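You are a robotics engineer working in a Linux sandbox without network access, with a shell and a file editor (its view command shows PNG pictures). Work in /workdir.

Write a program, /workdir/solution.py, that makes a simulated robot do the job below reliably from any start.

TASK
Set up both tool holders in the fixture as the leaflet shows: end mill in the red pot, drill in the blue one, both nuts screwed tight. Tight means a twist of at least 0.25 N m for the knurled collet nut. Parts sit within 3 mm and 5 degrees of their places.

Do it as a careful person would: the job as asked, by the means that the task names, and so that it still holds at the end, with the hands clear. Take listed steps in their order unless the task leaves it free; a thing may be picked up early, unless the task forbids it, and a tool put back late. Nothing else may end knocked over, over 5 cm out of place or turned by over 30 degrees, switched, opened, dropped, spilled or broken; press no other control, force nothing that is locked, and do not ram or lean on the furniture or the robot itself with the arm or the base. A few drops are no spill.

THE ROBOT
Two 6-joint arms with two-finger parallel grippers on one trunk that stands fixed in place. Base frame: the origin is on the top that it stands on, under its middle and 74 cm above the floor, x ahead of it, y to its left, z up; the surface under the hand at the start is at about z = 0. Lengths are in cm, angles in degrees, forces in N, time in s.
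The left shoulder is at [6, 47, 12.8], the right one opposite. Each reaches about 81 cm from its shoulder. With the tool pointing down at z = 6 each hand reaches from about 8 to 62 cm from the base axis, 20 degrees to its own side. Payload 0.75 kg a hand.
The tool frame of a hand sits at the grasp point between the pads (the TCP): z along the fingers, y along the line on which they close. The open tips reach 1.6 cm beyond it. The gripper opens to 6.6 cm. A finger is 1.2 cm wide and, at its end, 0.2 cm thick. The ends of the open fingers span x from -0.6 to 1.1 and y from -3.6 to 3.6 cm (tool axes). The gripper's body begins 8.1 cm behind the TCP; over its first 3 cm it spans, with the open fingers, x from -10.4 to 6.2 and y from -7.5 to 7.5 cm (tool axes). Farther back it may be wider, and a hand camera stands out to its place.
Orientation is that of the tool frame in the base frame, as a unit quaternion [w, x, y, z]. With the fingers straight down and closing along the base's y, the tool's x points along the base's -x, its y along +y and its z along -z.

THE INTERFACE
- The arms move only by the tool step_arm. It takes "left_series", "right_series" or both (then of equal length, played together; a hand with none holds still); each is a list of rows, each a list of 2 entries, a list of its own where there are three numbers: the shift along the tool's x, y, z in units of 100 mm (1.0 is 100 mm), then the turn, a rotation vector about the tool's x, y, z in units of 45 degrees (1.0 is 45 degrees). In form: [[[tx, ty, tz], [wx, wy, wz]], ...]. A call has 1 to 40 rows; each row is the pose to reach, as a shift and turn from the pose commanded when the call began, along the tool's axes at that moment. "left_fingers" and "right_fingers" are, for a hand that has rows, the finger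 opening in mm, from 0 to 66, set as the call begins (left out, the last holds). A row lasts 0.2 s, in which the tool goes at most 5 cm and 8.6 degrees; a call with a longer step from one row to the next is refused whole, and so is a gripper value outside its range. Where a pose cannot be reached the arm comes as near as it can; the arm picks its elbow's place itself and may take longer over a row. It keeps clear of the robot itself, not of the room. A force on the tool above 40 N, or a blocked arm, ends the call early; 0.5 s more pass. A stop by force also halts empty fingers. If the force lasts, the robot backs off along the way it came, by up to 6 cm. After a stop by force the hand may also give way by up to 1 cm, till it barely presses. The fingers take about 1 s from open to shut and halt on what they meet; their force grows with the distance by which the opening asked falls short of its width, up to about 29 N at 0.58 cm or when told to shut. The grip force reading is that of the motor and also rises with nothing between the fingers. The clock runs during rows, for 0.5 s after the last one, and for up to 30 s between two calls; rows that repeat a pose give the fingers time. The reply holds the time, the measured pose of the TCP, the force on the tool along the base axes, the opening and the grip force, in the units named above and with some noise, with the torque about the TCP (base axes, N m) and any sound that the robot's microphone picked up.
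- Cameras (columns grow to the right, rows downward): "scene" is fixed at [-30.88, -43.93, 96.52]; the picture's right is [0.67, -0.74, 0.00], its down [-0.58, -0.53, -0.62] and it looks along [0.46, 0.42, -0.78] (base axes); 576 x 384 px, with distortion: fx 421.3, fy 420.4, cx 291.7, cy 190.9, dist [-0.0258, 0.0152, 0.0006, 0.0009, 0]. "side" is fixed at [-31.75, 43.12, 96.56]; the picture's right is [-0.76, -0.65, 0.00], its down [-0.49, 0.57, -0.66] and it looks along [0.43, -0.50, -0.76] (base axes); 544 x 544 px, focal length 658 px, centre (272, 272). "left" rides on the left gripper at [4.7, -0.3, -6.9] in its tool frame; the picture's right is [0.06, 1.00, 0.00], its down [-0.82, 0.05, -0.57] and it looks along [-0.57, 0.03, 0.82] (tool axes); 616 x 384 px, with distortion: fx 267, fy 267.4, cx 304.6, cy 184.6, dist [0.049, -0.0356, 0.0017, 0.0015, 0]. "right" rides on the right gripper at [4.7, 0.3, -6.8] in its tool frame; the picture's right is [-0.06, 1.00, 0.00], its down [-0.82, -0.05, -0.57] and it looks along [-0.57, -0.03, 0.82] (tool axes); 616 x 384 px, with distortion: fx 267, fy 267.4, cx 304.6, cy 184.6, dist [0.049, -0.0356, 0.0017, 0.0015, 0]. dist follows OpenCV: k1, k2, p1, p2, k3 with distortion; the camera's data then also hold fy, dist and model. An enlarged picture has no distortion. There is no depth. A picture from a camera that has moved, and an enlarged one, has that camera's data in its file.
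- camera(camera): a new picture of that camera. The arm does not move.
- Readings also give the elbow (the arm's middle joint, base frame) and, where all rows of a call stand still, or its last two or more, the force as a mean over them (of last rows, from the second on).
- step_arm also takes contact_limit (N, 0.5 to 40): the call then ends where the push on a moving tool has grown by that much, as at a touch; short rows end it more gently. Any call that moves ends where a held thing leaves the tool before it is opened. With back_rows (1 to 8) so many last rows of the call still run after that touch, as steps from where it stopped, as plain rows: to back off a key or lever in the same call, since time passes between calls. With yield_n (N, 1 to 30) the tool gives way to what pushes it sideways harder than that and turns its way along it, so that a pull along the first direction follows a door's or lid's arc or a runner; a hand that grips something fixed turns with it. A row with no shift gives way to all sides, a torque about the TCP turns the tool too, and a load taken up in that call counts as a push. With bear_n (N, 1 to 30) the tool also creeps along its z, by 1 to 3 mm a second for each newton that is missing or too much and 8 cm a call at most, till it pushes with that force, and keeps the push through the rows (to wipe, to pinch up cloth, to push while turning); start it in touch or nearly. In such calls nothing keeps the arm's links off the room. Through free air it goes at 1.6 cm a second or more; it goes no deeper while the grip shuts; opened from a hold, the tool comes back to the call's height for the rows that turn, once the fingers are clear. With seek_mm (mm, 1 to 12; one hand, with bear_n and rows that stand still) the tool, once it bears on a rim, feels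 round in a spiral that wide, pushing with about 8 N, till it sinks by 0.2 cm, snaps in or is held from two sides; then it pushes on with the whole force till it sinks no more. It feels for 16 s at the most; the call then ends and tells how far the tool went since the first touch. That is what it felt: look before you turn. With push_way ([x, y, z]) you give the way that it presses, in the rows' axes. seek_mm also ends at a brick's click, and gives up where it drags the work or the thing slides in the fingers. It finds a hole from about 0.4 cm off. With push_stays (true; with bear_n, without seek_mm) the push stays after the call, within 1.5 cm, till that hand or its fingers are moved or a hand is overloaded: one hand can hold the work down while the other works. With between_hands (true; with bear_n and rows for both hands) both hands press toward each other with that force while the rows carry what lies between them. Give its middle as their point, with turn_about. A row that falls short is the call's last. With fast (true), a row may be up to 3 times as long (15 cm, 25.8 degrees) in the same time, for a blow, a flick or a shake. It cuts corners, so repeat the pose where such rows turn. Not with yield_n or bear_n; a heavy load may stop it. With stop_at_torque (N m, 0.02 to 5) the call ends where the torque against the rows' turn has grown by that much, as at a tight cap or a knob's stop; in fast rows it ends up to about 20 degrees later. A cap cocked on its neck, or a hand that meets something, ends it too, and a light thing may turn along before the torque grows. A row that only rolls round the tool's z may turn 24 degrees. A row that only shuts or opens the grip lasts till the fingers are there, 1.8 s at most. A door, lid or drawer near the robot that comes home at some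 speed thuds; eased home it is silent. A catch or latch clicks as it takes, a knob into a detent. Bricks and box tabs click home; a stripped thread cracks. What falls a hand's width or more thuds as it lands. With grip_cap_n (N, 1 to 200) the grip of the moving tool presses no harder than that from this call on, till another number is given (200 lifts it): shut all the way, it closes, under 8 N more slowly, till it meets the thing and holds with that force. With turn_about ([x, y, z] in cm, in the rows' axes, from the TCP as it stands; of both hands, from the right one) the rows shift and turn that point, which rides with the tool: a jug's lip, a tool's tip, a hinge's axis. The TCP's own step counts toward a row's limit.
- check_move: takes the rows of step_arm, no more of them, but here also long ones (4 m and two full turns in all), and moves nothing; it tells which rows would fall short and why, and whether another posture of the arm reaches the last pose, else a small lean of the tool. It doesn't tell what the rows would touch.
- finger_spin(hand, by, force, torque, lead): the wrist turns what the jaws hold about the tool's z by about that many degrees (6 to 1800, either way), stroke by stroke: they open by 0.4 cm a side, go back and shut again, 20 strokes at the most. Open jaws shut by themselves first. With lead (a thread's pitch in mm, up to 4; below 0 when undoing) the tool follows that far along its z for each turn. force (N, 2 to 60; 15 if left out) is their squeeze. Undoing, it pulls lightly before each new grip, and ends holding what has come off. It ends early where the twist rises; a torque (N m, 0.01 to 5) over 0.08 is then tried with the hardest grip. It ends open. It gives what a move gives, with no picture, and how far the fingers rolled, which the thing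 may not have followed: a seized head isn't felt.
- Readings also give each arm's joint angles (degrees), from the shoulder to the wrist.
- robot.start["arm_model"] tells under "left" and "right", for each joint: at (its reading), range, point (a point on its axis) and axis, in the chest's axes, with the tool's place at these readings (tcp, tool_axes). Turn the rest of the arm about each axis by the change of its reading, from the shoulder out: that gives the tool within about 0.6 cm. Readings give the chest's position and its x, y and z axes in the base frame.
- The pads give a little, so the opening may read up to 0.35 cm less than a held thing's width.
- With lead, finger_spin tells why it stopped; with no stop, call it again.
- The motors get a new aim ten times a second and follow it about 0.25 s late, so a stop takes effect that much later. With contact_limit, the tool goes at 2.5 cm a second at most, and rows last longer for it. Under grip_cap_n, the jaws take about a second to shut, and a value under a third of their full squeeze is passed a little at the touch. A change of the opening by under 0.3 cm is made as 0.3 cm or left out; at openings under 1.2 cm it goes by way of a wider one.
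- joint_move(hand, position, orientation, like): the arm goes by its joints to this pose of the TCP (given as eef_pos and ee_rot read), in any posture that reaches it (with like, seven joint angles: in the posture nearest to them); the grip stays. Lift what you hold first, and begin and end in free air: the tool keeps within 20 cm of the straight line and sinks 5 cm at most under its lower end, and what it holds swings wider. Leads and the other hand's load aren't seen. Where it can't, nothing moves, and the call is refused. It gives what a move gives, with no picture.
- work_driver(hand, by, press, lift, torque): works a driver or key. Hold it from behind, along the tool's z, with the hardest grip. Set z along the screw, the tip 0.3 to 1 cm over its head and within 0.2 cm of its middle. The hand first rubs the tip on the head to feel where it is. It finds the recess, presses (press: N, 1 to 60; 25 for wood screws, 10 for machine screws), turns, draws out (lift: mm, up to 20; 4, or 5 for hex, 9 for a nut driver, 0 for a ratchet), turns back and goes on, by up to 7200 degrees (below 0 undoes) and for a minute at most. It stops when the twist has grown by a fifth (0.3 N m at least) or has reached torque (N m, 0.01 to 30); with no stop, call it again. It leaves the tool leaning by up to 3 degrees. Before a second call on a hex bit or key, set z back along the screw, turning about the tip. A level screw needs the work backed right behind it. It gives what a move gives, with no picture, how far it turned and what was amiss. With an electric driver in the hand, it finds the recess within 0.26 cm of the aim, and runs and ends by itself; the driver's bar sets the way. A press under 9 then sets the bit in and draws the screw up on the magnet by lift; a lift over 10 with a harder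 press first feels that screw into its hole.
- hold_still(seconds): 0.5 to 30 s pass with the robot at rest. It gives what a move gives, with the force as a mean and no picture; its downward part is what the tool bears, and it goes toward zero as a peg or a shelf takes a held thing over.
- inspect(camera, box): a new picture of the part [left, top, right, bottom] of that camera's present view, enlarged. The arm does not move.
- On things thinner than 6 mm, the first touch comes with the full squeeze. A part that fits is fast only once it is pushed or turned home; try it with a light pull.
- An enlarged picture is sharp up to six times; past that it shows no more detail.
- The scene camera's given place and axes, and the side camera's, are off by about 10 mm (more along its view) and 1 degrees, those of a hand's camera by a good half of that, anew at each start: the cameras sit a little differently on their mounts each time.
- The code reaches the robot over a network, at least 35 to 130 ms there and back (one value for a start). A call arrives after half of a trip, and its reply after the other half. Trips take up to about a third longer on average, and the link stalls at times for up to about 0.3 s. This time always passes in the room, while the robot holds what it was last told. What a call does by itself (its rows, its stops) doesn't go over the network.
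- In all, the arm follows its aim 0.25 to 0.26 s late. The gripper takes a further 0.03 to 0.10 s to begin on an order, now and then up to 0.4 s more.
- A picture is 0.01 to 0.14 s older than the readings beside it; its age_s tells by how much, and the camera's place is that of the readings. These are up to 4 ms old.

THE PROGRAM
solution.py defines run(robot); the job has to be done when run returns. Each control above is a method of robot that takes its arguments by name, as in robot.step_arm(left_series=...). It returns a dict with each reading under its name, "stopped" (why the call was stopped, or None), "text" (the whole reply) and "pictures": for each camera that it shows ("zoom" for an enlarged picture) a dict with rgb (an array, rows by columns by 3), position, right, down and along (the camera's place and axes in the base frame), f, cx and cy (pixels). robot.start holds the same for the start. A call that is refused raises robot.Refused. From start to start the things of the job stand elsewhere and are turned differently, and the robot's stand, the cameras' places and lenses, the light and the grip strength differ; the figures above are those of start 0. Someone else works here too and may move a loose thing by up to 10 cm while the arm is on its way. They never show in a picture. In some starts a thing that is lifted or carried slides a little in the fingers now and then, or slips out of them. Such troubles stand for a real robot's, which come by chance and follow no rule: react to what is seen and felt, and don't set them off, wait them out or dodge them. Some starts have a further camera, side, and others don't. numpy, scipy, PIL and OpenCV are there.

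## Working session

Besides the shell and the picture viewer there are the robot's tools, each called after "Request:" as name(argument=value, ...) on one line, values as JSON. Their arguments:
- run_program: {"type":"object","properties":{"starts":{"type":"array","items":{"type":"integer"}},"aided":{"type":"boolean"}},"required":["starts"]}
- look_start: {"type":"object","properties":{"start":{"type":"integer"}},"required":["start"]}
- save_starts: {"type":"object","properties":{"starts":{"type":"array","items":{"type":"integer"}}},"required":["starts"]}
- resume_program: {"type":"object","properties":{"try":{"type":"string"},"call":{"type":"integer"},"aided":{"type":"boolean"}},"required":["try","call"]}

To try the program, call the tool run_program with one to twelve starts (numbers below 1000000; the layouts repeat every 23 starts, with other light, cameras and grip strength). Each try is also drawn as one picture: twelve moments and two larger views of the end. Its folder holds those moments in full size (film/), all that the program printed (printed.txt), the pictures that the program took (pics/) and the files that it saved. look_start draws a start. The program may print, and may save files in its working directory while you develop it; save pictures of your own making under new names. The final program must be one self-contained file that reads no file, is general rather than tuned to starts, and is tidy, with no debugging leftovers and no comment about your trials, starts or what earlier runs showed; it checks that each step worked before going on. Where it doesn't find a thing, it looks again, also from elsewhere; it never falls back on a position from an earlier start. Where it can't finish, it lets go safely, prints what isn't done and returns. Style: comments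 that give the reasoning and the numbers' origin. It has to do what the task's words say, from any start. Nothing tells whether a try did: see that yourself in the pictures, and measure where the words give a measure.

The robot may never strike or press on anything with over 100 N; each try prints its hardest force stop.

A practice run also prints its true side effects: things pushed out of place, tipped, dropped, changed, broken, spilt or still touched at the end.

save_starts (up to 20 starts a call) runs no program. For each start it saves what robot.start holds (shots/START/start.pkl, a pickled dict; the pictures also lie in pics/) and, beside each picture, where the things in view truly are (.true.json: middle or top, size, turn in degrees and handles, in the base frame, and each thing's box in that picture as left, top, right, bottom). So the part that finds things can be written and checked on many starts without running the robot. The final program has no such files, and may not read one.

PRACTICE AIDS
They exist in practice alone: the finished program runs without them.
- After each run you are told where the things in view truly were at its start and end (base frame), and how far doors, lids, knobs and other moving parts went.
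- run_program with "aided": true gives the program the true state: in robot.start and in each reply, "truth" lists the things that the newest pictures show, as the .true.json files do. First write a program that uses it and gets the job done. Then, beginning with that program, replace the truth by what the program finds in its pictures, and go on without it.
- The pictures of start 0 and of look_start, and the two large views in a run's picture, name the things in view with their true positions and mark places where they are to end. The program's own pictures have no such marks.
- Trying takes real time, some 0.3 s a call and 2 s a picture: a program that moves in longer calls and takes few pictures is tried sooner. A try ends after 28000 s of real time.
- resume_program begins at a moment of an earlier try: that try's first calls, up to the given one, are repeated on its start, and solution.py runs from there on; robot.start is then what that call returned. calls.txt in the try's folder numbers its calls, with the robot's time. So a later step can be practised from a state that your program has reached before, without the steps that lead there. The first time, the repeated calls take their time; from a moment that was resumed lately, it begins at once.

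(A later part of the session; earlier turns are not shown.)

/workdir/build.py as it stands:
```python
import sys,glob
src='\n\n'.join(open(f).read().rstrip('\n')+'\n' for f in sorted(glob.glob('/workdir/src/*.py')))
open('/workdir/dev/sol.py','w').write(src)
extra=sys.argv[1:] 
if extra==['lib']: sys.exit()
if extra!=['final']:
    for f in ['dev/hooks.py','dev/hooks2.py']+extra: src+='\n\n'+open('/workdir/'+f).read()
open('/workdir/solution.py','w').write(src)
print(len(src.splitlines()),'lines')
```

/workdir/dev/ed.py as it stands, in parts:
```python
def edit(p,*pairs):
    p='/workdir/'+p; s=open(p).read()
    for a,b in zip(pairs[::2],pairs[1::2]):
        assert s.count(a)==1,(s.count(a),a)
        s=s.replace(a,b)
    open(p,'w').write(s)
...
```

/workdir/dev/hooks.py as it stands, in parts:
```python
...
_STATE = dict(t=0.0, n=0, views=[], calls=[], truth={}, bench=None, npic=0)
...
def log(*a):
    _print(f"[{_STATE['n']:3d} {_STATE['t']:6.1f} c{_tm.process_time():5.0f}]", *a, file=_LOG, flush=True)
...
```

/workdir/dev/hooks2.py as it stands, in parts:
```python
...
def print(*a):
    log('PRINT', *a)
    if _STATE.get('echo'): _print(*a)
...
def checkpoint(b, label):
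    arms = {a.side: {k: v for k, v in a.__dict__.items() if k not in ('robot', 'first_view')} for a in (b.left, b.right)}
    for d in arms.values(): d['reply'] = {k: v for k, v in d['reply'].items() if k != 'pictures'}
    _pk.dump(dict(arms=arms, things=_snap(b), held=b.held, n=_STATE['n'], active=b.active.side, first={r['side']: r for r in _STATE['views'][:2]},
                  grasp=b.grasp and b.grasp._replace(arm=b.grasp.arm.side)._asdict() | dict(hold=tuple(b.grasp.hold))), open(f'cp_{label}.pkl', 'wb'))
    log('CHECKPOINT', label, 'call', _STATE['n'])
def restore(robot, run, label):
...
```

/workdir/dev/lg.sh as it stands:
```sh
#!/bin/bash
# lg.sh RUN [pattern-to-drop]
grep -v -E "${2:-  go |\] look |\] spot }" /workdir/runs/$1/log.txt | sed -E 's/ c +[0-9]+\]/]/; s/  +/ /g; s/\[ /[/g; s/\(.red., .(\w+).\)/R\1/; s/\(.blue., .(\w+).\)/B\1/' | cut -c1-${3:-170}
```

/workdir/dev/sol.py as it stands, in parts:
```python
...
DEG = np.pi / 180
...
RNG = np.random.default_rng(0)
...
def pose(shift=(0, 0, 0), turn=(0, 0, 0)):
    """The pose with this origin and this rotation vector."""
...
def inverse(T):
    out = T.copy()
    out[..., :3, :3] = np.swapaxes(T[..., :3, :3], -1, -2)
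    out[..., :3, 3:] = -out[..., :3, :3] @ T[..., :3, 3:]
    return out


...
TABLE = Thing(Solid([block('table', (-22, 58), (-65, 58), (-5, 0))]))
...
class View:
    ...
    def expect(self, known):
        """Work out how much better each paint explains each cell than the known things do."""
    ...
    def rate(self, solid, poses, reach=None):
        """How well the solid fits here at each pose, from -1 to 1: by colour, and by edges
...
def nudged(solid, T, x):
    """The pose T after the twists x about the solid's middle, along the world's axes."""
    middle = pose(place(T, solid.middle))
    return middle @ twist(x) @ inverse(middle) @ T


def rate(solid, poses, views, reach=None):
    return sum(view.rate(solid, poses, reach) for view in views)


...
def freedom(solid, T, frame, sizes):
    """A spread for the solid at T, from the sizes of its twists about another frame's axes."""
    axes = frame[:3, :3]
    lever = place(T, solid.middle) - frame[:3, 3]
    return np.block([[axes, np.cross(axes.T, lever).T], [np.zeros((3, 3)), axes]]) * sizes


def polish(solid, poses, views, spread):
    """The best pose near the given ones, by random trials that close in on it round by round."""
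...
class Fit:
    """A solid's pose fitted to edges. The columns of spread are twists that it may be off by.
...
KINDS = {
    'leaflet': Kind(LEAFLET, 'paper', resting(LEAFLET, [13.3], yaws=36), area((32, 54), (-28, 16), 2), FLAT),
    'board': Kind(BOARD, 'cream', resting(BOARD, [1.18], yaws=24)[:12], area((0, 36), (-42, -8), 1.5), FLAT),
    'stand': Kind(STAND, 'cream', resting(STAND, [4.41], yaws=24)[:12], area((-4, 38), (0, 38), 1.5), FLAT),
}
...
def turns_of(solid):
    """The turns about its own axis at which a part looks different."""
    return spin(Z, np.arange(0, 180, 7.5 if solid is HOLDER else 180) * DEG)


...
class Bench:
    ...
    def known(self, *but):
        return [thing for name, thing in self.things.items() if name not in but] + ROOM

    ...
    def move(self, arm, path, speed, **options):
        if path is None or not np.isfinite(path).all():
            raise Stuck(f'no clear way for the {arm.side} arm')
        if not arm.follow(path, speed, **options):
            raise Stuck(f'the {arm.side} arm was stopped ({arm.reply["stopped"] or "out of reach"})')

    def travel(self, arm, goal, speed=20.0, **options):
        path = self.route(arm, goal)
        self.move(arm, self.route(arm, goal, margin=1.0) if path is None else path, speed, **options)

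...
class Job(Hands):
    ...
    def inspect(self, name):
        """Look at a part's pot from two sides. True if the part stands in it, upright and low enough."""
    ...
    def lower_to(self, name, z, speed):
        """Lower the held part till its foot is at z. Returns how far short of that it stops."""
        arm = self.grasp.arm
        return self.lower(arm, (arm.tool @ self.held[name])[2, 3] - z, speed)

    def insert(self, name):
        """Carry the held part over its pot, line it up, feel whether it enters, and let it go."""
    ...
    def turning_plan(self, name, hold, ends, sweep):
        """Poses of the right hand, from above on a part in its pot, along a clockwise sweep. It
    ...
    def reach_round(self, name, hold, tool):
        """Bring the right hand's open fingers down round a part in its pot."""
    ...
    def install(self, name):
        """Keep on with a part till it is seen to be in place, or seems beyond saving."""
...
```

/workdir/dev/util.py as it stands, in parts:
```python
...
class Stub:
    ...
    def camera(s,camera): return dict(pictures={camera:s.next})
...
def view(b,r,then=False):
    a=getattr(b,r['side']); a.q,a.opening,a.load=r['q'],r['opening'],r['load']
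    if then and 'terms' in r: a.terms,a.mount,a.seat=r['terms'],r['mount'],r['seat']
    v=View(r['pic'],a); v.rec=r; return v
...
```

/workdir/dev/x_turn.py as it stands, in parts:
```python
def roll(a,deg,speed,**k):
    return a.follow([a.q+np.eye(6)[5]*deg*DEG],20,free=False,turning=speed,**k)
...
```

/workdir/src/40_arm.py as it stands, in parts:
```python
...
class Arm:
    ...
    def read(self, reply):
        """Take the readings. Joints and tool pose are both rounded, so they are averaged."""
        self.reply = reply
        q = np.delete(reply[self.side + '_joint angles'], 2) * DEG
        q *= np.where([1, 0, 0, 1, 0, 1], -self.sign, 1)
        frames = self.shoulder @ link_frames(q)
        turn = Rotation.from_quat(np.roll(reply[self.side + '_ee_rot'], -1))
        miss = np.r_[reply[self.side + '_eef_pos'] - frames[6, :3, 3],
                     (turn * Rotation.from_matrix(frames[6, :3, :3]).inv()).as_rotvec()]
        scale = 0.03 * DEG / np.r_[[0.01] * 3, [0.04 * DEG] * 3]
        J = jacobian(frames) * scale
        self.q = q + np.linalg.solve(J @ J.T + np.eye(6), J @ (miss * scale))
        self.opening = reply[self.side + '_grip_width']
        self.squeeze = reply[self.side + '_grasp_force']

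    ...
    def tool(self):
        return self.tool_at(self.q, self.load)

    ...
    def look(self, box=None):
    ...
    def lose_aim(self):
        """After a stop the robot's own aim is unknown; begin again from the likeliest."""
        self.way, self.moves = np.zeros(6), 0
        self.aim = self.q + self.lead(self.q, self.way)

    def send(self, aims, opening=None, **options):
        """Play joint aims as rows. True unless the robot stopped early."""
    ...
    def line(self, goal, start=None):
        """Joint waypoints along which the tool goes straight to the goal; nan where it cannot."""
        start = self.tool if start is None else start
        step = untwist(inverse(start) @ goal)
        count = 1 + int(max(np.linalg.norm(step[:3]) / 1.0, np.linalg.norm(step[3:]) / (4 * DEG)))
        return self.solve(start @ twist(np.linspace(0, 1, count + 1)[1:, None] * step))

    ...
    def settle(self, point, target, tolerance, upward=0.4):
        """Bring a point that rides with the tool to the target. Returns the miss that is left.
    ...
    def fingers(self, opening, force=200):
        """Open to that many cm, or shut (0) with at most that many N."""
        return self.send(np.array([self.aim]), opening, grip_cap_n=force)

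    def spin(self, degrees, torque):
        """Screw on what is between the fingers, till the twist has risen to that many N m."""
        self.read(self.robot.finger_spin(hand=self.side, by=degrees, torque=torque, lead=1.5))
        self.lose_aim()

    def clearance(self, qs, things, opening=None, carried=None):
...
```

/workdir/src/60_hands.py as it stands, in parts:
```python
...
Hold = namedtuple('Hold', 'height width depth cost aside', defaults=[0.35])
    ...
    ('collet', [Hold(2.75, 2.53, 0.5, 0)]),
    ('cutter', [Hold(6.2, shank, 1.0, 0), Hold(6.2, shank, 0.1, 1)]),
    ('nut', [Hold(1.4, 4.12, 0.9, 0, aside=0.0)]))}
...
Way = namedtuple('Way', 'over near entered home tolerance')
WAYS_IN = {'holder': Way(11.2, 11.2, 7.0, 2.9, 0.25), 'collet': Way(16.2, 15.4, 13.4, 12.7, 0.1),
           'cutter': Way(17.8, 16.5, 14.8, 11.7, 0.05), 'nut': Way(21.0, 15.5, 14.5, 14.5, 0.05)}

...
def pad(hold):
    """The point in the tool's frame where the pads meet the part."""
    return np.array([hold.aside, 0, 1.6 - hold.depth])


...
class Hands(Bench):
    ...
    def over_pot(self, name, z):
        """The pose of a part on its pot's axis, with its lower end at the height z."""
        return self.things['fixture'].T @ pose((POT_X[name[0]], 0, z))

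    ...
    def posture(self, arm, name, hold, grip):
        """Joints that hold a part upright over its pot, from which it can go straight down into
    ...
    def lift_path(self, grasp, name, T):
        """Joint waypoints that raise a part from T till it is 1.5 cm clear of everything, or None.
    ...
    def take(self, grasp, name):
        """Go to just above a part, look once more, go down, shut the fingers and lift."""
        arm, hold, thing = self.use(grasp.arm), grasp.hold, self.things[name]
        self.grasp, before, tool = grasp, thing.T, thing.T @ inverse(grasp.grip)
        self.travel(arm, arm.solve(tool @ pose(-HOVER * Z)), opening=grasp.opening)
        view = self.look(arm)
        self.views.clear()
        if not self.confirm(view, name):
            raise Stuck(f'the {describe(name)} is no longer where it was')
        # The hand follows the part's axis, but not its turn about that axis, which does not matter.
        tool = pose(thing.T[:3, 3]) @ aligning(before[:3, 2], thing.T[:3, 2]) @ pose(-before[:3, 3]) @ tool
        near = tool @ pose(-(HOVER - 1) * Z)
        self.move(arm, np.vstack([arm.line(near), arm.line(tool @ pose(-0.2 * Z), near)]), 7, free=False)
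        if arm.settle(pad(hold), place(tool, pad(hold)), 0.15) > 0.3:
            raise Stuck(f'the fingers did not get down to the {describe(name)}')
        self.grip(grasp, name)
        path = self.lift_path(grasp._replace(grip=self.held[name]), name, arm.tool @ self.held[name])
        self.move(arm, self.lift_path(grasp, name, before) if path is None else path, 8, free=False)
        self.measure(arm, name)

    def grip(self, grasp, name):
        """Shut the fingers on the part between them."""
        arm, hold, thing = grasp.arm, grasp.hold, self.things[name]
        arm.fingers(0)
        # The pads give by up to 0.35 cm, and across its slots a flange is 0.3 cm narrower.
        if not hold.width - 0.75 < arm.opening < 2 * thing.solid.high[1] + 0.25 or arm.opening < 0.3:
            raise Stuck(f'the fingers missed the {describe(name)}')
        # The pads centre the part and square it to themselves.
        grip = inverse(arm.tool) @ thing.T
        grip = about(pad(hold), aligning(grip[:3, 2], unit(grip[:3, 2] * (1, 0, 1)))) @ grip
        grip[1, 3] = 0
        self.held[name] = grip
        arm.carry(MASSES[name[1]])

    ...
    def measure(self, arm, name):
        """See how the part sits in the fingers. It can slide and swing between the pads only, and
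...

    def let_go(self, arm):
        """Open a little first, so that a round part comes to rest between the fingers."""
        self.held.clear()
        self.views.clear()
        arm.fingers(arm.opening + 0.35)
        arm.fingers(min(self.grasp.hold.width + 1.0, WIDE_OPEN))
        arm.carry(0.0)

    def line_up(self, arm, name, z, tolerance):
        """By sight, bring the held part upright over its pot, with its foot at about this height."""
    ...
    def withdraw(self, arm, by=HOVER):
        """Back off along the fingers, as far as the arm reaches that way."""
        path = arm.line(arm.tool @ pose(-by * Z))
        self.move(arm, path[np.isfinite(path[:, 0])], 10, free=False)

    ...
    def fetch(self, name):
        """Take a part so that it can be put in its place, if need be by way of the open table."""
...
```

View /workdir/v/a.png

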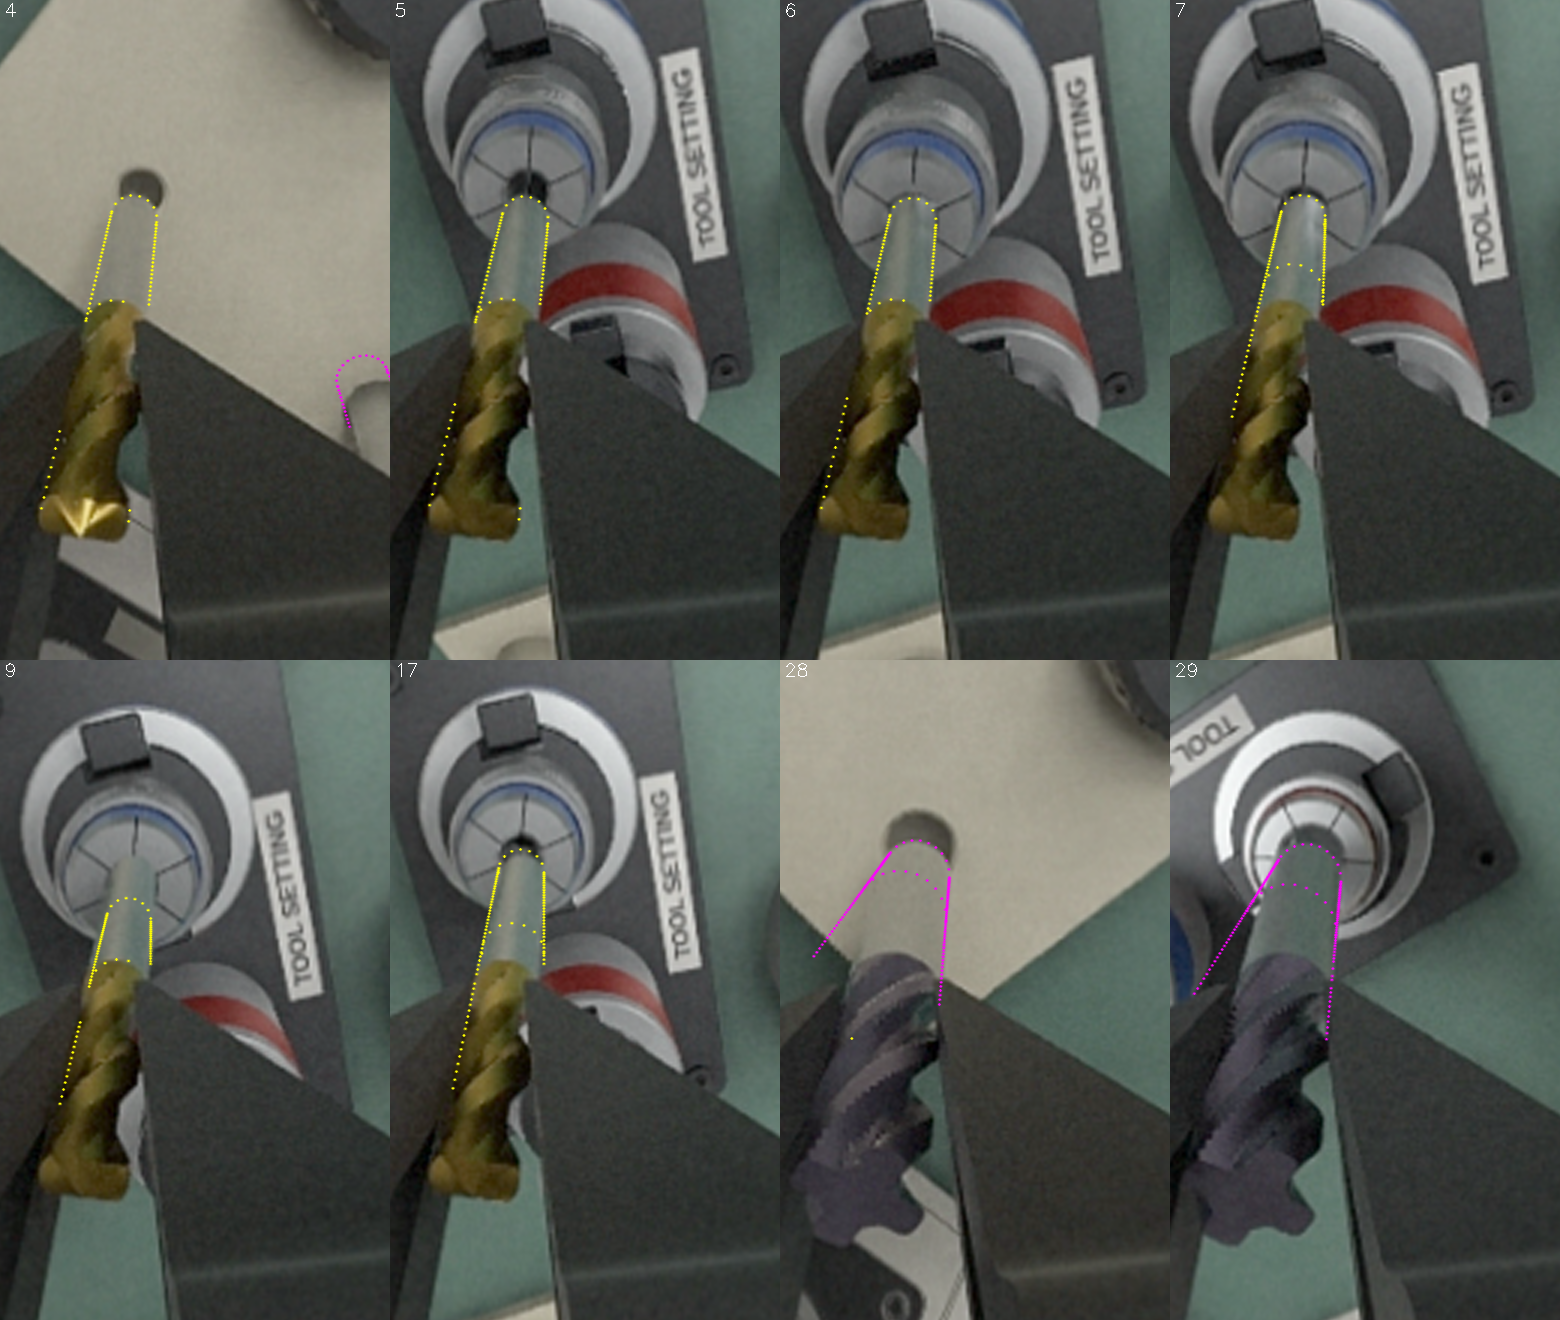

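```bash
cd /workdir; cat dev/ed.py
cd dev; cat > /tmp/e1.py <<'E'
import sys; sys.path.insert(0,'/workdir/dev')
from ed import *
edit('60_hands', "('cutter', [Hold(6.2, shank, 1.0, 0), Hold(6.2, shank, 0.1, 1)]),", "('cutter', [Hold(3.5, shank, 0.8, 0), Hold(3.5, shank, 0.1, 1)]),")
edit('60_hands', "'cutter': Way(17.8, 16.5, 14.8, 11.7, 0.05)", "'cutter': Way(17.8, 16.5, 15.0, 13.8, 0.07)")
edit('60_hands', """        self.held[name] = grip
        arm.carry""", """        self.held[name], self.grasp = grip, grasp._replace(grip=grip)
        arm.carry""")
edit('60_hands', "path = self.lift_path(grasp._replace(grip=self.held[name]), name, arm.tool @ self.held[name])", "path = self.lift_path(self.grasp, name, arm.tool @ self.held[name])")
s=open('/workdir/src/60_hands.py').read()
a=s.index("        view = self.look(arm)\n        thing, others = self.things[name], self.known(name)\n        view.expect([TABLE] + others)\n        hinge, fits")
b=s.index("    def let_go")
s=s[:a]+'''        view, (solid, mark, *_) = self.look(arm), KINDS[name]
        home, hinge, others = view.tool @ self.grasp.grip, view.tool @ pose(pad(self.grasp.hold)), self.known(name)
        view.expect([TABLE] + others)
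        narrow, wide = (freedom(solid, home, hinge, np.array([slide, 0.03, slide, 0.005, swing, 0.005]))
                        for slide, swing in ((0.12, 2 * DEG), (0.5, 20 * DEG)))
        trials = nudged(solid, np.resize(home @ turns_of(solid), (4000, 4, 4)), RNG.normal(size=(4000, 6)) @ wide.T)
        guess, _ = polish(solid, trials[np.argsort(-view.rate(solid, trials, 12))[:12]], [view], narrow)
        fits = [Fit(solid, T, [view], others, narrow, (6, 4, 3, 2, 2)) for T in (home, guess)]
        stayed, moved = (fit.support + view.rate(solid, fit.T[None], 3)[0] for fit in fits)
        if moved > stayed + 0.2 and name[1] != 'cutter':
            fits.pop(0)
            self.grasp = self.grasp._replace(grip=inverse(view.tool) @ fits[0].T)
        self.things[name].T, self.held[name] = fits[0].T, inverse(view.tool) @ fits[0].T
        return view

'''+s[b:]
open('/workdir/src/60_hands.py','w').write(s)
edit('40_arm', '''    def spin(self, degrees, torque):
        """Screw on what is between the fingers, till the twist has risen to that many N m."""
        self.read(self.robot.finger_spin(hand=self.side, by=degrees, torque=torque, lead=1.5))
        self.lose_aim()
''', '''    def roll(self, angle, step=20 * DEG, wait=0, **options):
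        """Turn the last joint alone, clockwise from behind, by at most step in each row. The first
        rows wait for the fingers. Returns the twist in N m that the hand then holds against."""
        turns = np.linspace(0, angle, 1 + int(np.ceil(abs(angle) / step)))
        self.way[5] = np.sign(angle)
        self.send(self.aim + np.outer(np.pad(turns, (wait, 2), 'edge'), np.eye(6)[5]), **options)
        return -self.reply[self.side + '_moment'] @ self.tool[:3, 2]
''')
edit('40_arm', "        self.reply = reply\n", "        self.reply = reply\n")
E
python3 /tmp/e1.py; cd ..; sed -i "s/^_trace(Arm, 'spin'.*/_trace(Arm, 'roll', lambda a, r, an, *x: f\"{an\/DEG:.0f} twist {r:.2f} lag {(a.aim[5]-a.q[5])\/DEG:.1f} tcp {a.tool[:3,3]} roll {a.q[5]\/DEG:.0f} w {a.opening} {a.squeeze} F {np.array(a.reply[a.side+'_ft_force']).round()}\")/" dev/hooks2.py
sed -i 's/return -self.reply\[self.side + ._moment.\] @ self.tool\[:3, 2\]/return -self.tool[:3, 2] @ self.reply[self.side + "_moment"]/' src/40_arm.py; sed -i "s/self.side + \"_moment\"/self.side + '_moment'/" src/40_arm.py
cat > dev/x_nut.py <<'E'
def tr(b,*words):
    b.right.robot.camera(camera='scene'); t=_STATE['last_truth']
    log('TRUTH',[(x['name'].split()[-1],x['centre'],x['tilt'],x['yaw']) for x in t if any(w in x['name'] for w in words)])
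def seek_test(b,n,off,width,bear):
    a=b.grasp.arm; way=WAYS_IN['cutter']
    b.line_up(a,n,way.over,.25); b.lower_to(n,way.near,3); b.line_up(a,n,way.near,.07)
    a.settle(b.held[n][:3,3], b.over_pot(n,way.near)[:3,3]+np.r_[off,0], .07,.05)
    short=b.lower_to(n,15.4,2); t0=_STATE['t']
    log('SEEK',off,width,bear,'short',round(short,2))
    if short>.3:
        a.send(np.tile(a.aim,(2,1)),bear_n=bear,seek_mm=width,push_way=(-b.held[n][:3,2]).tolist()); a.lose_aim()
        log('sought',round(_STATE['t']-t0,1),'foot',(a.tool@b.held[n])[:3,3]-b.over_pot(n,0)[:3,3],a.reply['text'].split('chest axes')[1].split('\n')[1:])
    b.lower_to(n,way.over,3); b.measure(a,n)
def strokes(b,n,force):
    a=b.right; hold=Hold(1.0,4.12,1.2,0,0.0)
    for sweep in (300,240,180,120):
        try: tools=b.turning_plan(n,hold,np.arange(0,360,15)*DEG,sweep*DEG); break
        except Stuck: pass
    log('SWEEP',sweep); b.reach_round(n,hold,tools[0]); tr(b,'nut','holder','fixture'); sweep*=DEG
    for k in range(9):
        a.fingers(0,force); tw=a.roll(sweep)
        if k in (0,3): tr(b,'nut','holder','fixture')
        if tw>.2: break
        a.roll(-sweep,wait=3,opening=5.2)
        b.move(a,a.line(pose(-.13*(k+1)*Z)@tools[0]),3,free=False)
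    tr(b,'nut','holder','fixture')
    a.roll(-60*DEG,wait=3,opening=5.2); a.fingers(0)
    for k in range(14):
        if a.roll(2*DEG)>.6: break
    tr(b,'nut','holder','fixture')
    a.fingers(5.4); b.withdraw(a); b.look(a,True); b.inspect(n); tr(b,'nut','holder','fixture')
@wrap_run
def run(robot):
    _STATE['limit']=2000
    b=restore(robot,'015_start13','cutter'); b.look(b.right)
    for c in ('blue','red'):
        n=(c,'cutter'); a=b.fetch(n)
        b.travel(a,b.posture(a,n,b.grasp.hold,b.held[n])[0],15)
        for off,w,bear in (((.25,0),5,5),((0,-.3),5,5),((-.25,.25),8,3))[:3 if c=='blue' else 2]:
            try: seek_test(b,n,off,w,bear)
            except Stuck as e: print(e); b.lower_to(n,18,3)
        b.install(n)
    for c in ('blue','red'):
        n=(c,'nut'); b.fetch(n); b.insert(n); b.inspect(n)
    checkpoint(b,'spin')
    strokes(b,('blue','nut'),10); strokes(b,('red','nut'),16)
E
python3 build.py dev/x_nut.py; python3 -c "import solution"
```

```text
def edit(p,*pairs):
    p='/workdir/'+p; s=open(p).read()
    for a,b in zip(pairs[::2],pairs[1::2]):
        assert s.count(a)==1,(s.count(a),a)
        s=s.replace(a,b)
    open(p,'w').write(s)
def between(p,a,b,new):
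    p='/workdir/'+p; s=open(p).read(); i=s.index(a); j=s.index(b,i) if b else len(s)
    open(p,'w').write(s[:i]+new+s[j:])
2185 lines
Traceback (most recent call last):
  File "/tmp/e1.py", line 3, in <module>
    edit('60_hands', "('cutter', [Hold(6.2, shank, 1.0, 0), Hold(6.2, shank, 0.1, 1)]),", "('cutter', [Hold(3.5, shank, 0.8, 0), Hold(3.5, shank, 0.1, 1)]),")
    ~~~~^^^^^^^^^^^^^^^^^^^^^^^^^^^^^^^^^^^^^^^^^^^^^^^^^^^^^^^^^^^^^^^^^^^^^^^^^^^^^^^^^^^^^^^^^^^^^^^^^^^^^^^^^^^^^^^^^^^^^^^^^^^^^^^^^^^^^^^^^^^^^^^^^^^^^^
  File "/workdir/dev/ed.py", line 2, in edit
    p='/workdir/'+p; s=open(p).read()
                       ~~~~^^^
FileNotFoundError: [Errno 2] No such file or directory: '/workdir/60_hands'
Traceback (most recent call last):
  File "<string>", line 1, in <module>
    import solution
  File "/workdir/solution.py", line 2105, in <module>
    _trace(Arm, 'roll', lambda a, r, an, *x: f"{an/DEG:.0f} twist {r:.2f} lag {(a.aim[5]-a.q[5])/DEG:.1f} tcp {a.tool[:3,3]} roll {a.q[5]/DEG:.0f} w {a.opening} {a.squeeze} F {np.array(a.reply[a.side+'_ft_force']).round()}")
    ~~~~~~^^^^^^^^^^^^^^^^^^^^^^^^^^^^^^^^^^^^^^^^^^^^^^^^^^^^^^^^^^^^^^^^^^^^^^^^^^^^^^^^^^^^^^^^^^^^^^^^^^^^^^^^^^^^^^^^^^^^^^^^^^^^^^^^^^^^^^^^^^^^^^^^^^^^^^^^^^^^^^^^^^^^^^^^^^^^^^^^^^^^^^^^^^^^^^^^^^^^^^^^^^^^^^^^^^^^^^
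  File "/workdir/solution.py", line 2073, in _trace
    f = getattr(cls, name)
AttributeError: type object 'Arm' has no attribute 'roll'
```

```bash
cd /workdir; cat > dev/ed.py <<'E'
def _path(p): return '/workdir/'+p if '/' in p else f'/workdir/src/{p}.py'
def edit(p,*pairs):
    p=_path(p); s=open(p).read()
    for a,b in zip(pairs[::2],pairs[1::2]):
        assert s.count(a)==1,(s.count(a),a)
        s=s.replace(a,b)
    open(p,'w').write(s)
def between(p,a,b,new):
    p=_path(p); s=open(p).read(); i=s.index(a); j=s.index(b,i) if b else len(s)
    open(p,'w').write(s[:i]+new+s[j:])
E
python3 /tmp/e1.py; sed -i "s/return -self.reply\[self.side + '_moment'\] @ self.tool\[:3, 2\]/return -self.tool[:3, 2] @ self.reply[self.side + '_moment']/" src/40_arm.py; grep -n "_moment" src/40_arm.py;  python3 build.py dev/x_nut.py; python3 -c "import solution"
```

```text
328:        return -self.tool[:3, 2] @ self.reply[self.side + '_moment']
2187 lines
```

Request:
resume_program(try="015_start13", call=206, aided=true)

```text
start 13: the program ran to its end; ended at 959 s after 248 calls; force stops 1, the hardest at 40 N; side effects: twist drill on the floor; end mill is still touched; picture: runs/023_start13/film.png
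truly, at the start (base frame, cm): tightening fixture middle [13.0, -4.1, 5.0], turned -90.0 degrees; tool holder middle [-5.0, 19.6, 2.3], turned -5.0 degrees; red collet middle [13.1, -20.1, 2.5], turned -95.0 degrees; end mill middle [26.1, -21.2, 4.9], turned -95.0 degrees; tool holder middle [19.2, 12.4, 2.1], turned 2.0 degrees; blue collet middle [10.1, -33.0, 1.7], turned -173.0 degrees; twist drill middle [25.5, -28.1, 4.9], turned -95.0 degrees; knurled collet nut middle [19.7, -20.6, 3.3], turned -95.0 degrees; knurled collet nut middle [19.1, -27.6, 3.3], turned -95.0 degrees; collet board middle [19.0, -24.1, 1.2], turned -95.0 degrees; tool set leaflet middle [43.0, -7.8, 13.3], turned -93.0 degrees; taper stand middle [17.6, 20.6, 4.3], turned -79.0 degrees
truly, at the end (base frame, cm): tightening fixture middle [13.6, 1.7, 5.0], turned -48.0 degrees; tool holder middle [16.7, -1.7, 8.4], turned 132.0 degrees; red collet middle [10.4, 5.0, 14.3], turned 13.0 degrees; end mill middle [10.3, 5.0, 15.5], turned -92.0 degrees; tool holder middle [10.5, 5.0, 8.4], turned 132.0 degrees; blue collet middle [16.7, -1.7, 14.3], turned -171.0 degrees; twist drill middle [-19.3, 34.3, -73.6], turned 135.0 degrees; knurled collet nut middle [10.5, 5.0, 15.6], turned -110.0 degrees; knurled collet nut middle [16.7, -1.7, 15.1], turned 71.0 degrees; taper stand middle [17.6, 20.6, 4.3], turned -79.0 degrees; collet board middle [19.0, -24.1, 1.2], turned -95.0 degrees; tool set leaflet middle [43.0, -7.8, 13.3], turned -93.0 degrees
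ed in row 15 (right hand): the arm was blocked (hand on something outside); the commanded pose is now the measured one)
```

```bash
cd /workdir; dev/lg.sh 023_start13 '  go |\] spot |\] look ' 260 | head -150
```

```text
[207 458.4] choose Bcutter True right (3.5, 0.8, 0.8) open 2.8 foot [0.35 0. 4.3 ] slant 0.0 side 0.0
[209 464.7] confirm True [25.72 -28.18 0.84] tilt 0.2 (0.79, 99, 0.1)
[210 467.5] settle 0.09 miss [0.06 0.07 -0.06] n 0
[211 468.7] fingers (0,) -> 0.68 30.5 z 5.15
[213 470.5] measure foot [0.2 0.01 4.45] slant -0.6 side 0.1 | [25.61 -28.21 3.61] tilt 0.4 (0.59, 73, 0.01) w 0.68
[215 475.0] measure foot [0.22 0.04 4.47] slant -0.6 side 0.0 | [13.09 -8.59 17.78] tilt 0.2 (0.67, 76, 0.07) w 0.68
[215 475.0] settle 0.10 miss [0.1 -0.03 0.02] n 0
[216 477.6] lower 1.28 short -0.04 tcp [13.15 -8.32 20.92] F [1.4, 1.0, 4.4]
[217 477.6] measure foot [0.25 0.04 4.38] slant -0.1 side -0.1 | [13.07 -8.62 16.54] tilt 0.4 (0.66, 82, 0.08) w 0.68
[221 482.4] settle 0.02 miss [0. -0.01 0.26] n 4
[226 487.5] settle 0.05 miss [-0.05 -0.02 0.42] n 5
[227 489.3] lower 0.68 short 0.66 tcp [13.48 -8.24 20.44] F [2.0, 6.2, 21.3]
[227 489.3] SEEK (0.25, 0) 5 5 short 0.66
[228 495.6] !! step_arm stopped in row 2 (right hand): it sank and bears again, or is held from two sides; the commanded pose is now the measured one []
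[228 495.6] sought 6.3 foot [0.03 0.11 13.24] ['stopped in row 2 (right hand): it sank and bears again, or is held from two sides; the commanded pose is now the measured one']
[229 498.9] lower -4.56 short -0.16 tcp [13.25 -8.16 22.02] F [-0.6, -1.7, -6.6]
[230 498.9] measure foot [0.37 0.03 4.46] slant 1.9 side 0.2 | [13.21 -8.59 17.56] tilt 2.4 (0.73, 79, 0.09) w 0.68
[231 498.9] measure foot [0.37 0.04 4.31] slant 0.4 side -0.0 | [13.19 -8.57 17.74] tilt 1.0 (0.82, 77, 0.09) w 0.68
[231 498.9] settle 0.04 miss [0. -0.04 0.06] n 0
[232 502.4] lower 1.24 short -0.28 tcp [13.28 -8.23 20.53] F [0.5, 1.6, 5.4]
[233 502.4] measure foot [0.36 0.04 4.35] slant 0.6 side -0.1 | [13.21 -8.66 16.16] tilt 1.5 (0.61, 70, 0.05) w 0.68
[233 502.4] settle 0.05 miss [-0.01 0.05 0.34] n 0
[236 506.1] settle 0.03 miss [-0.01 -0.01 0.44] n 3
[237 508.5] lower 0.66 short 0.61 tcp [13.28 -8.39 20.35] F [1.1, 8.6, 21.7]
[237 508.5] SEEK (0, -0.3) 5 5 short 0.61
[238 520.5] !! step_arm stopped in row 2 (right hand): it sank and bears again, or is held from two sides; the commanded pose is now the measured one []
[238 520.5] sought 12.0 foot [0.08 0.65 15.28] ['stopped in row 2 (right hand): it sank and bears again, or is held from two sides; the commanded pose is now the measured one']
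[239 523.0] lower -2.52 short 0.16 tcp [13.28 -7.57 22.31] F [-0.5, -3.1, -5.9]
[240 523.0] measure foot [0.3 -0.01 4.29] slant 1.1 side -0.2 | [13.35 -7.91 18. ] tilt 1.9 (0.65, 63, 0.05) w 0.68
[241 523.0] measure foot [0.3 -0.02 4.25] slant 1.1 side -0.1 | [13.36 -7.9 18.08] tilt 1.9 (0.66, 64, 0.11) w 0.68
[243 525.8] measure foot [0.41 -0.02 4.34] slant 1.9 side -0.1 | [13.16 -8.75 17.49] tilt 1.2 (0.71, 66, 0.13) w 0.68
[243 525.8] settle 0.15 miss [0.04 0.14 0.31] n 0
[244 528.6] lower 0.99 short -0.20 tcp [13.26 -8.29 20.64] F [-0.3, 1.9, 4.7]
[245 528.6] measure foot [0.31 -0.01 4.37] slant 1.0 side -0.1 | [13.21 -8.57 16.24] tilt 0.4 (0.59, 64, 0.18) w 0.68
[245 528.6] settle 0.05 miss [-0.02 -0.04 0.26] n 0
[246 530.2] settle 0.03 miss [0.02 0. 0.5 ] n 1
[247 531.8] lower 0.60 short 0.07 tcp [13.06 -8.1 19.85] F [-0.1, 1.0, 4.1]
[247 531.8] SEEK (-0.25, 0.25) 8 3 short 0.07
[248 534.4] lower -2.33 short 0.05 tcp [13.09 -8.07 22.22] F [-0.4, -2.7, -6.7]
[249 534.4] measure foot [0.27 -0.04 4.28] slant 1.1 side 0.0 | [13.03 -8.34 17.95] tilt 1.0 (0.63, 63, 0.02) w 0.68
[251 536.5] measure foot [0.36 -0.01 4.37] slant 1.5 side -0.1 | [13.11 -8.74 17.44] tilt 0.8 (0.67, 66, 0.13) w 0.68
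[251 536.5] settle 0.15 miss [0.08 0.12 0.36] n 0
[252 539.1] lower 0.94 short -0.00 tcp [13.22 -8.4 20.87] F [0.8, 1.4, 4.6]
[253 539.1] measure foot [0.22 -0.01 4.29] slant 0.2 side -0.1 | [13.21 -8.56 16.56] tilt 0.6 (0.61, 62, 0.04) w 0.68
[253 539.1] settle 0.05 miss [-0.02 -0.05 -0.06] n 0
[254 541.7] lower 1.56 short 0.06 tcp [13.13 -8.36 19.35] F [1.0, 2.8, 4.5]
[255 543.5] lower 1.26 short 0.25 tcp [13.06 -8.56 18.34] F [-0.5, -2.8, 13.3]
[256 545.7] fingers (1.03,) -> 1.06 0.1 z 18.32
[257 546.7] fingers (1.8,) -> 1.76 0.0 z 18.32
[262 554.6] inspect Bcutter True [-0.11 -0.37 11.92] tilt 4.0 yaw -7 (0.48, 122, 0.1) ag 0.14 TRUE foot 12.2 off 0.6 tilt 90 yaw 76 fix [13.0, -4.1] -90.0
[262 554.6] choose Rcutter True right (3.5, 1.2, 0.8) open 3.2 foot [0.35 0. 4.3 ] slant 0.0 side 0.0
[264 559.2] confirm True [26.3 -21.2 0.78] tilt 0.1 (0.89, 105, 0.02)
[266 563.3] settle 0.10 miss [-0.03 0.05 0.21] n 1
[267 564.5] fingers (0,) -> 1.08 30.6 z 4.85
[269 566.3] measure foot [0.33 0.03 4.05] slant 0.9 side -0.1 | [26.34 -21.18 3.64] tilt 1.3 (0.47, 106, 0.04) w 1.08
[271 570.8] measure foot [0.34 0.02 4. ] slant 0.4 side -0.1 | [13.28 0.48 17.77] tilt 0.7 (0.76, 94, 0.1) w 1.08
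[271 570.8] settle 0.10 miss [-0.05 -0.09 0.03] n 0
[272 573.6] lower 1.27 short 0.03 tcp [13.23 0.82 20.54] F [2.5, 14.7, 2.8]
[273 573.6] measure foot [0.35 0. 4.03] slant 0.9 side 0.1 | [13.19 0.54 16.5 ] tilt 0.3 (0.68, 94, 0.12) w 1.08
[274 575.2] settle 0.06 miss [-0. -0.06 -0.04] n 1
[276 577.2] settle 0.06 miss [0.02 0.05 -0.18] n 2
[277 579.2] lower 1.28 short 0.59 tcp [13.44 0.6 20.02] F [0.3, 7.0, 0.3]
[277 579.2] SEEK (0.25, 0) 5 5 short 0.59
[278 598.3] sought 19.1 foot [0.12 -0.06 13.62] []
[279 602.1] lower -4.18 short -2.01 tcp [13.31 0.29 19.83] F [-2.3, -13.5, -8.2]
[280 602.1] measure foot [0.19 0.02 3.99] slant -1.0 side -0.1 | [13.35 0.25 15.81] tilt 3.7 (0.68, 84, 0.12) w 1.1
[281 602.1] measure foot [0.2 0.02 4. ] slant -0.9 side -0.1 | [13.35 0.25 15.81] tilt 3.5 (0.73, 85, 0.11) w 1.1
[283 604.9] measure foot [0.32 0.04 3.97] slant 0.2 side -0.3 | [13.35 0.18 17.76] tilt 1.2 (0.62, 97, 0.08) w 1.1
[283 604.9] settle 0.24 miss [-0.12 0.21 0.04] n 0
[284 607.5] lower 1.26 short -0.38 tcp [13.38 0.3 20.09] F [1.4, 15.1, 13.5]
[285 607.5] measure foot [0.27 0.05 3.98] slant -0.2 side -0.3 | [13.33 -0.02 16.1 ] tilt 0.6 (0.67, 99, 0.09) w 1.1
[287 609.9] measure foot [0.54 0.02 4.09] slant 2.5 side 0.1 | [13.32 0.01 15.91] tilt 3.0 (0.54, 105, 0.09) w 1.1
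[289 612.0] measure foot [0.53 0.02 4.07] slant 2.6 side 0.1 | [13.35 0.15 15.93] tilt 0.8 (0.52, 98, 0.1) w 1.1
[291 614.6] settle 0.06 miss [-0.03 0.04 0.58] n 2
[294 617.7] settle 0.07 miss [-0.03 0.05 0.55] n 3
[295 619.7] lower 0.55 short 0.58 tcp [13.34 0.1 20.06] F [2.0, 15.4, 11.1]
[295 619.7] SEEK (0, -0.3) 5 5 short 0.58
[296 636.5] sought 16.8 foot [-0.7 -1.14 15.61] []
[297 638.7] lower -2.19 short -1.16 tcp [12.46 -0.19 20.74] F [-2.4, -14.7, -7.3]
[298 638.7] measure foot [0.57 -0.02 4.05] slant 2.4 side 0.6 | [12.33 -0.66 16.68] tilt 0.8 (0.65, 91, 0.06) w 1.1
[300 640.9] measure foot [0.58 -0.02 4.05] slant 2.4 side 0.6 | [12.85 0.6 16.53] tilt 1.2 (0.69, 97, 0.21) w 1.1
[302 643.5] measure foot [0.57 -0.01 4.03] slant 2.9 side 0.4 | [13.21 0.37 17.95] tilt 0.6 (0.64, 88, 0.07) w 1.1
[302 643.5] settle 0.03 miss [0.02 0.01 -0.15] n 0
[303 646.2] lower 1.45 short 0.13 tcp [13.42 0.72 20.68] F [2.5, 18.1, 3.9]
[304 646.2] measure foot [0.59 -0. 3.99] slant 3.0 side 0.3 | [13.29 0.28 16.64] tilt 0.8 (0.57, 93, 0.11) w 1.1
[307 649.8] settle 0.02 miss [0.01 -0.01 -0.05] n 3
[308 651.8] lower 1.55 short 0.61 tcp [13.34 0.74 19.62] F [2.3, 16.8, 6.8]
[308 651.8] PRINT the end mill did not go in
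[309 652.6] fingers (0,) -> 1.1 29.8 z 19.62
[311 654.9] measure foot [0.55 -0.03 4.13] slant 2.2 side 0.7 | [13.21 0.43 18.45] tilt 1.3 (0.67, 98, 0.1) w 1.1
[313 657.0] measure foot [0.57 -0.02 4.06] slant 2.6 side 0.5 | [13.14 0.43 17.85] tilt 0.5 (0.74, 96, 0.09) w 1.1
[313 657.0] settle 0.10 miss [0.09 -0.04 -0.05] n 0
[314 659.8] lower 1.35 short -0.07 tcp [13.21 0.76 20.51] F [1.9, 18.1, 5.4]
[315 659.8] measure foot [0.56 -0.03 4.1 ] slant 2.2 side 0.7 | [13.11 0.34 16.35] tilt 0.2 (0.71, 98, 0.11) w 1.1
[316 661.3] settle 0.03 miss [-0.03 0.01 0.1 ] n 1
[317 663.4] lower 1.40 short 0.35 tcp [13.34 0.87 19.48] F [3.8, 17.8, 4.8]
[318 665.2] lower 1.55 short 0.85 tcp [13.35 0.83 18.78] F [2.4, 13.5, 10.3]
[319 667.3] fingers (1.4500000000000002,) -> 1.4 0.1 z 18.78
[320 668.8] fingers (2.2,) -> 2.2 0.1 z 18.80
[325 676.5] inspect Rcutter True [0.26 0.17 11.5 ] tilt 1.9 yaw -2 (0.81, 100, 0.06) ag 0.54 TRUE foot 11.3 off 0.2 tilt 0 yaw -38 fix [13.0, -4.1] -90.0
[325 676.5] choose Bnut True right (1.4, 4.12, 0.9) open 6.1 foot [0. 0. 2.1] slant 0.0 side 0.0
[327 682.1] confirm True [19.3 -27.69 2.1 ] tilt 0.3 (0.73, 193, 0.02)
[328 684.9] settle 0.08 miss [0. 0.07 0.11] n 0
[329 686.1] fingers (0,) -> 4.02 29.5 z 4.07
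[331 687.9] measure foot [-0.13 0.01 2.06] slant -0.7 side 0.1 | [19.38 -27.64 5.04] tilt 0.5 (0.73, 154, 0.04) w 4.02
[333 692.1] measure foot [-0.12 0.02 2.05] slant -0.7 side 0.0 | [13.13 -8.63 21.31] tilt 0.5 (0.68, 155, 0.06) w 4.02
[333 692.1] settle 0.07 miss [0.06 0.02 -0.31] n 0
[334 696.9] lower 5.81 short 1.12 tcp [13.09 -8.73 18.67] F [1.1, 3.4, 25.6]
[335 696.9] measure foot [-0.05 0.01 1.94] slant 1.2 side -0.1 | [13.1 -8.67 16.72] tilt 0.5 (0.74, 150, 0.05) w 4.0
[337 699.2] measure foot [0.08 -0. 0.98] slant 0.8 side -0.2 | [13.21 -8.63 16.72] tilt 0.9 (0.57, 157, 0.04) w 4.0
[339 701.4] measure foot [0.07 -0.05 -0.06] slant 1.2 side -1.0 | [13.36 -8.68 16.74] tilt 0.7 (0.34, 153, 0.09) w 3.68
[341 703.6] measure foot [0.04 -0.06 -1.17] slant -0.6 side -1.7 | [13.4 -8.62 16.73] tilt 2.1 (0.39, 152, 0.01) w 3.46
[347 711.0] settle 0.04 miss [-0.01 -0.03 -0.26] n 5
[348 713.4] lower 1.26 short 0.37 tcp [13.2 -8.42 13.7 ] F [1.8, -0.1, 28.4]
[349 714.3] !! step_arm stopped in row 1 (right hand): the force on the tool passed its limit at 40 N (the readings are from after the stop); the commanded pose is now the measured one []
[349 714.3] fingers (3.5100000000000002,) -> 3.56 0.7 z 12.73
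[350 715.3] fingers (5.12,) -> 5.08 0.1 z 12.77
[355 722.7] inspect Bnut True [-0.22 0.25 14.67] tilt 6.2 yaw 9 (0.65, 353, 0.25) ag 0.44 TRUE foot 14.6 off 0.3 tilt 8 yaw 15 fix [13.0, -4.1] -90.0
[355 722.7] choose Rnut True right (1.4, 4.12, 0.9) open 6.1 foot [0. 0. 2.1] slant 0.0 side 0.0
[357 728.1] confirm True [19.9 -20.7 2.08] tilt 0.1 (0.73, 194, 0.02)
[359 732.0] settle 0.02 miss [-0.01 0.01 0.04] n 1
[360 733.7] fingers (0,) -> 4.02 29.7 z 4.13
[362 735.5] measure foot [-0.04 0.01 2.09] slant -0.5 side 0.1 | [19.84 -20.75 4.91] tilt 0.6 (0.76, 156, 0.03) w 4.02
[364 740.2] measure foot [-0.04 0.02 2.1 ] slant -0.4 side -0.0 | [13.01 0.34 20.95] tilt 0.1 (0.67, 155, 0.02) w 4.02
[364 740.2] settle 0.23 miss [0.22 0.05 0.05] n 0
[365 744.3] lower 5.45 short 0.19 tcp [13.08 0.23 17.79] F [1.9, 17.0, 2.6]
[366 744.3] measure foot [-0.04 0. 2.08] slant -0.6 side 0.1 | [13.07 0.24 15.71] tilt 0.5 (0.72, 141, 0.05) w 4.02
[367 745.9] settle 0.03 miss [0.03 0. -0.23] n 1
[368 748.7] lower 1.23 short -0.03 tcp [13.26 0.35 16.56] F [1.0, 8.8, 12.4]
[369 750.8] fingers (4.369999999999999,) -> 4.32 0.0 z 16.57
[370 752.2] fingers (5.12,) -> 5.12 0.1 z 16.58
[375 759.8] inspect Rnut True [0.02 -0. 14.5 ] tilt 0.5 yaw 6 (0.77, 348, 0.1) ag 0.67 TRUE foot 14.5 off 0.2 tilt 0 yaw 19 fix [13.0, -4.1] -90.0
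[375 759.8] CHECKPOINT spin call 375
[375 759.8] SWEEP 300
[378 772.2] settle 0.08 miss [-0.02 -0.04 0.17] n 0
[379 772.2] TRUTH [('fixture', [13.0, -4.1, 5.0], 0, -90.0), ('holder', [13.0, -8.6, 8.4], 0, 89.0), ('holder', [13.0, 0.4, 8.4], 0, 90.0), ('nut', [13.0, 0.4, 15.7], 0, -71.0), ('nut', [13.3, -8.3, 15.8], 8, -75.0)]
[380 774.3] fingers (0, 10) -> 4.04 9.0 z 15.71
[381 778.7] roll 300 twist 0.10 lag 0.6 tcp [13.24 -8.55 15.68] roll 156 w 4.04 8.2 F [1. 3. 8.]
[382 778.7] TRUTH [('fixture', [13.0, -4.1, 5.0], 0, -90.0), ('holder', [13.0, -8.6, 8.4], 0, 89.0), ('holder', [13.0, 0.4, 8.4], 0, 90.0), ('nut', [13.0, 0.4, 15.7], 0, -71.0), ('nut', [12.9, -8.1, 15.8], 8, -15.0)]
[383 784.5] roll show failed TypeError("<lambda>() got an unexpected keyword argument 'wait'")
[385 788.1] fingers (0, 10) -> 4.12 8.2 z 16.10
[386 792.5] roll 300 twist 0.02 lag 0.2 tcp [13.33 -8.45 16.31] roll 156 w 4.12 8.6 F [1. 7. -1.]
[387 797.7] !! step_arm None ['heard: thud, thud']
[387 797.7] roll show failed TypeError("<lambda>() got an unexpected keyword argument 'wait'")
[389 801.5] fingers (0, 10) -> 4.12 8.4 z 15.64
[390 805.9] roll 300 twist 0.07 lag 0.7 tcp [13.21 -8.68 15.53] roll 156 w 4.08 8.5 F [-0. -0. 6.]
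[391 811.6] roll show failed TypeError("<lambda>() got an unexpected keyword argument 'wait'")
[393 815.0] fingers (0, 10) -> 4.08 8.6 z 15.75
[394 819.4] roll 300 twist 0.08 lag 0.1 tcp [13.21 -8.69 15.69] roll 156 w 4.08 8.7 F [0. 3. -1.]
[395 819.4] TRUTH [('fixture', [13.0, -4.1, 5.0], 0, -90.0), ('holder', [13.0, -8.6, 8.4], 0, 89.0), ('holder', [13.0, 0.4, 8.4], 0, 90.0), ('nut', [13.0, 0.4, 15.7], 0, -71.0), ('nut', [13.0, -8.6, 15.4], 0, 169.0)]
```

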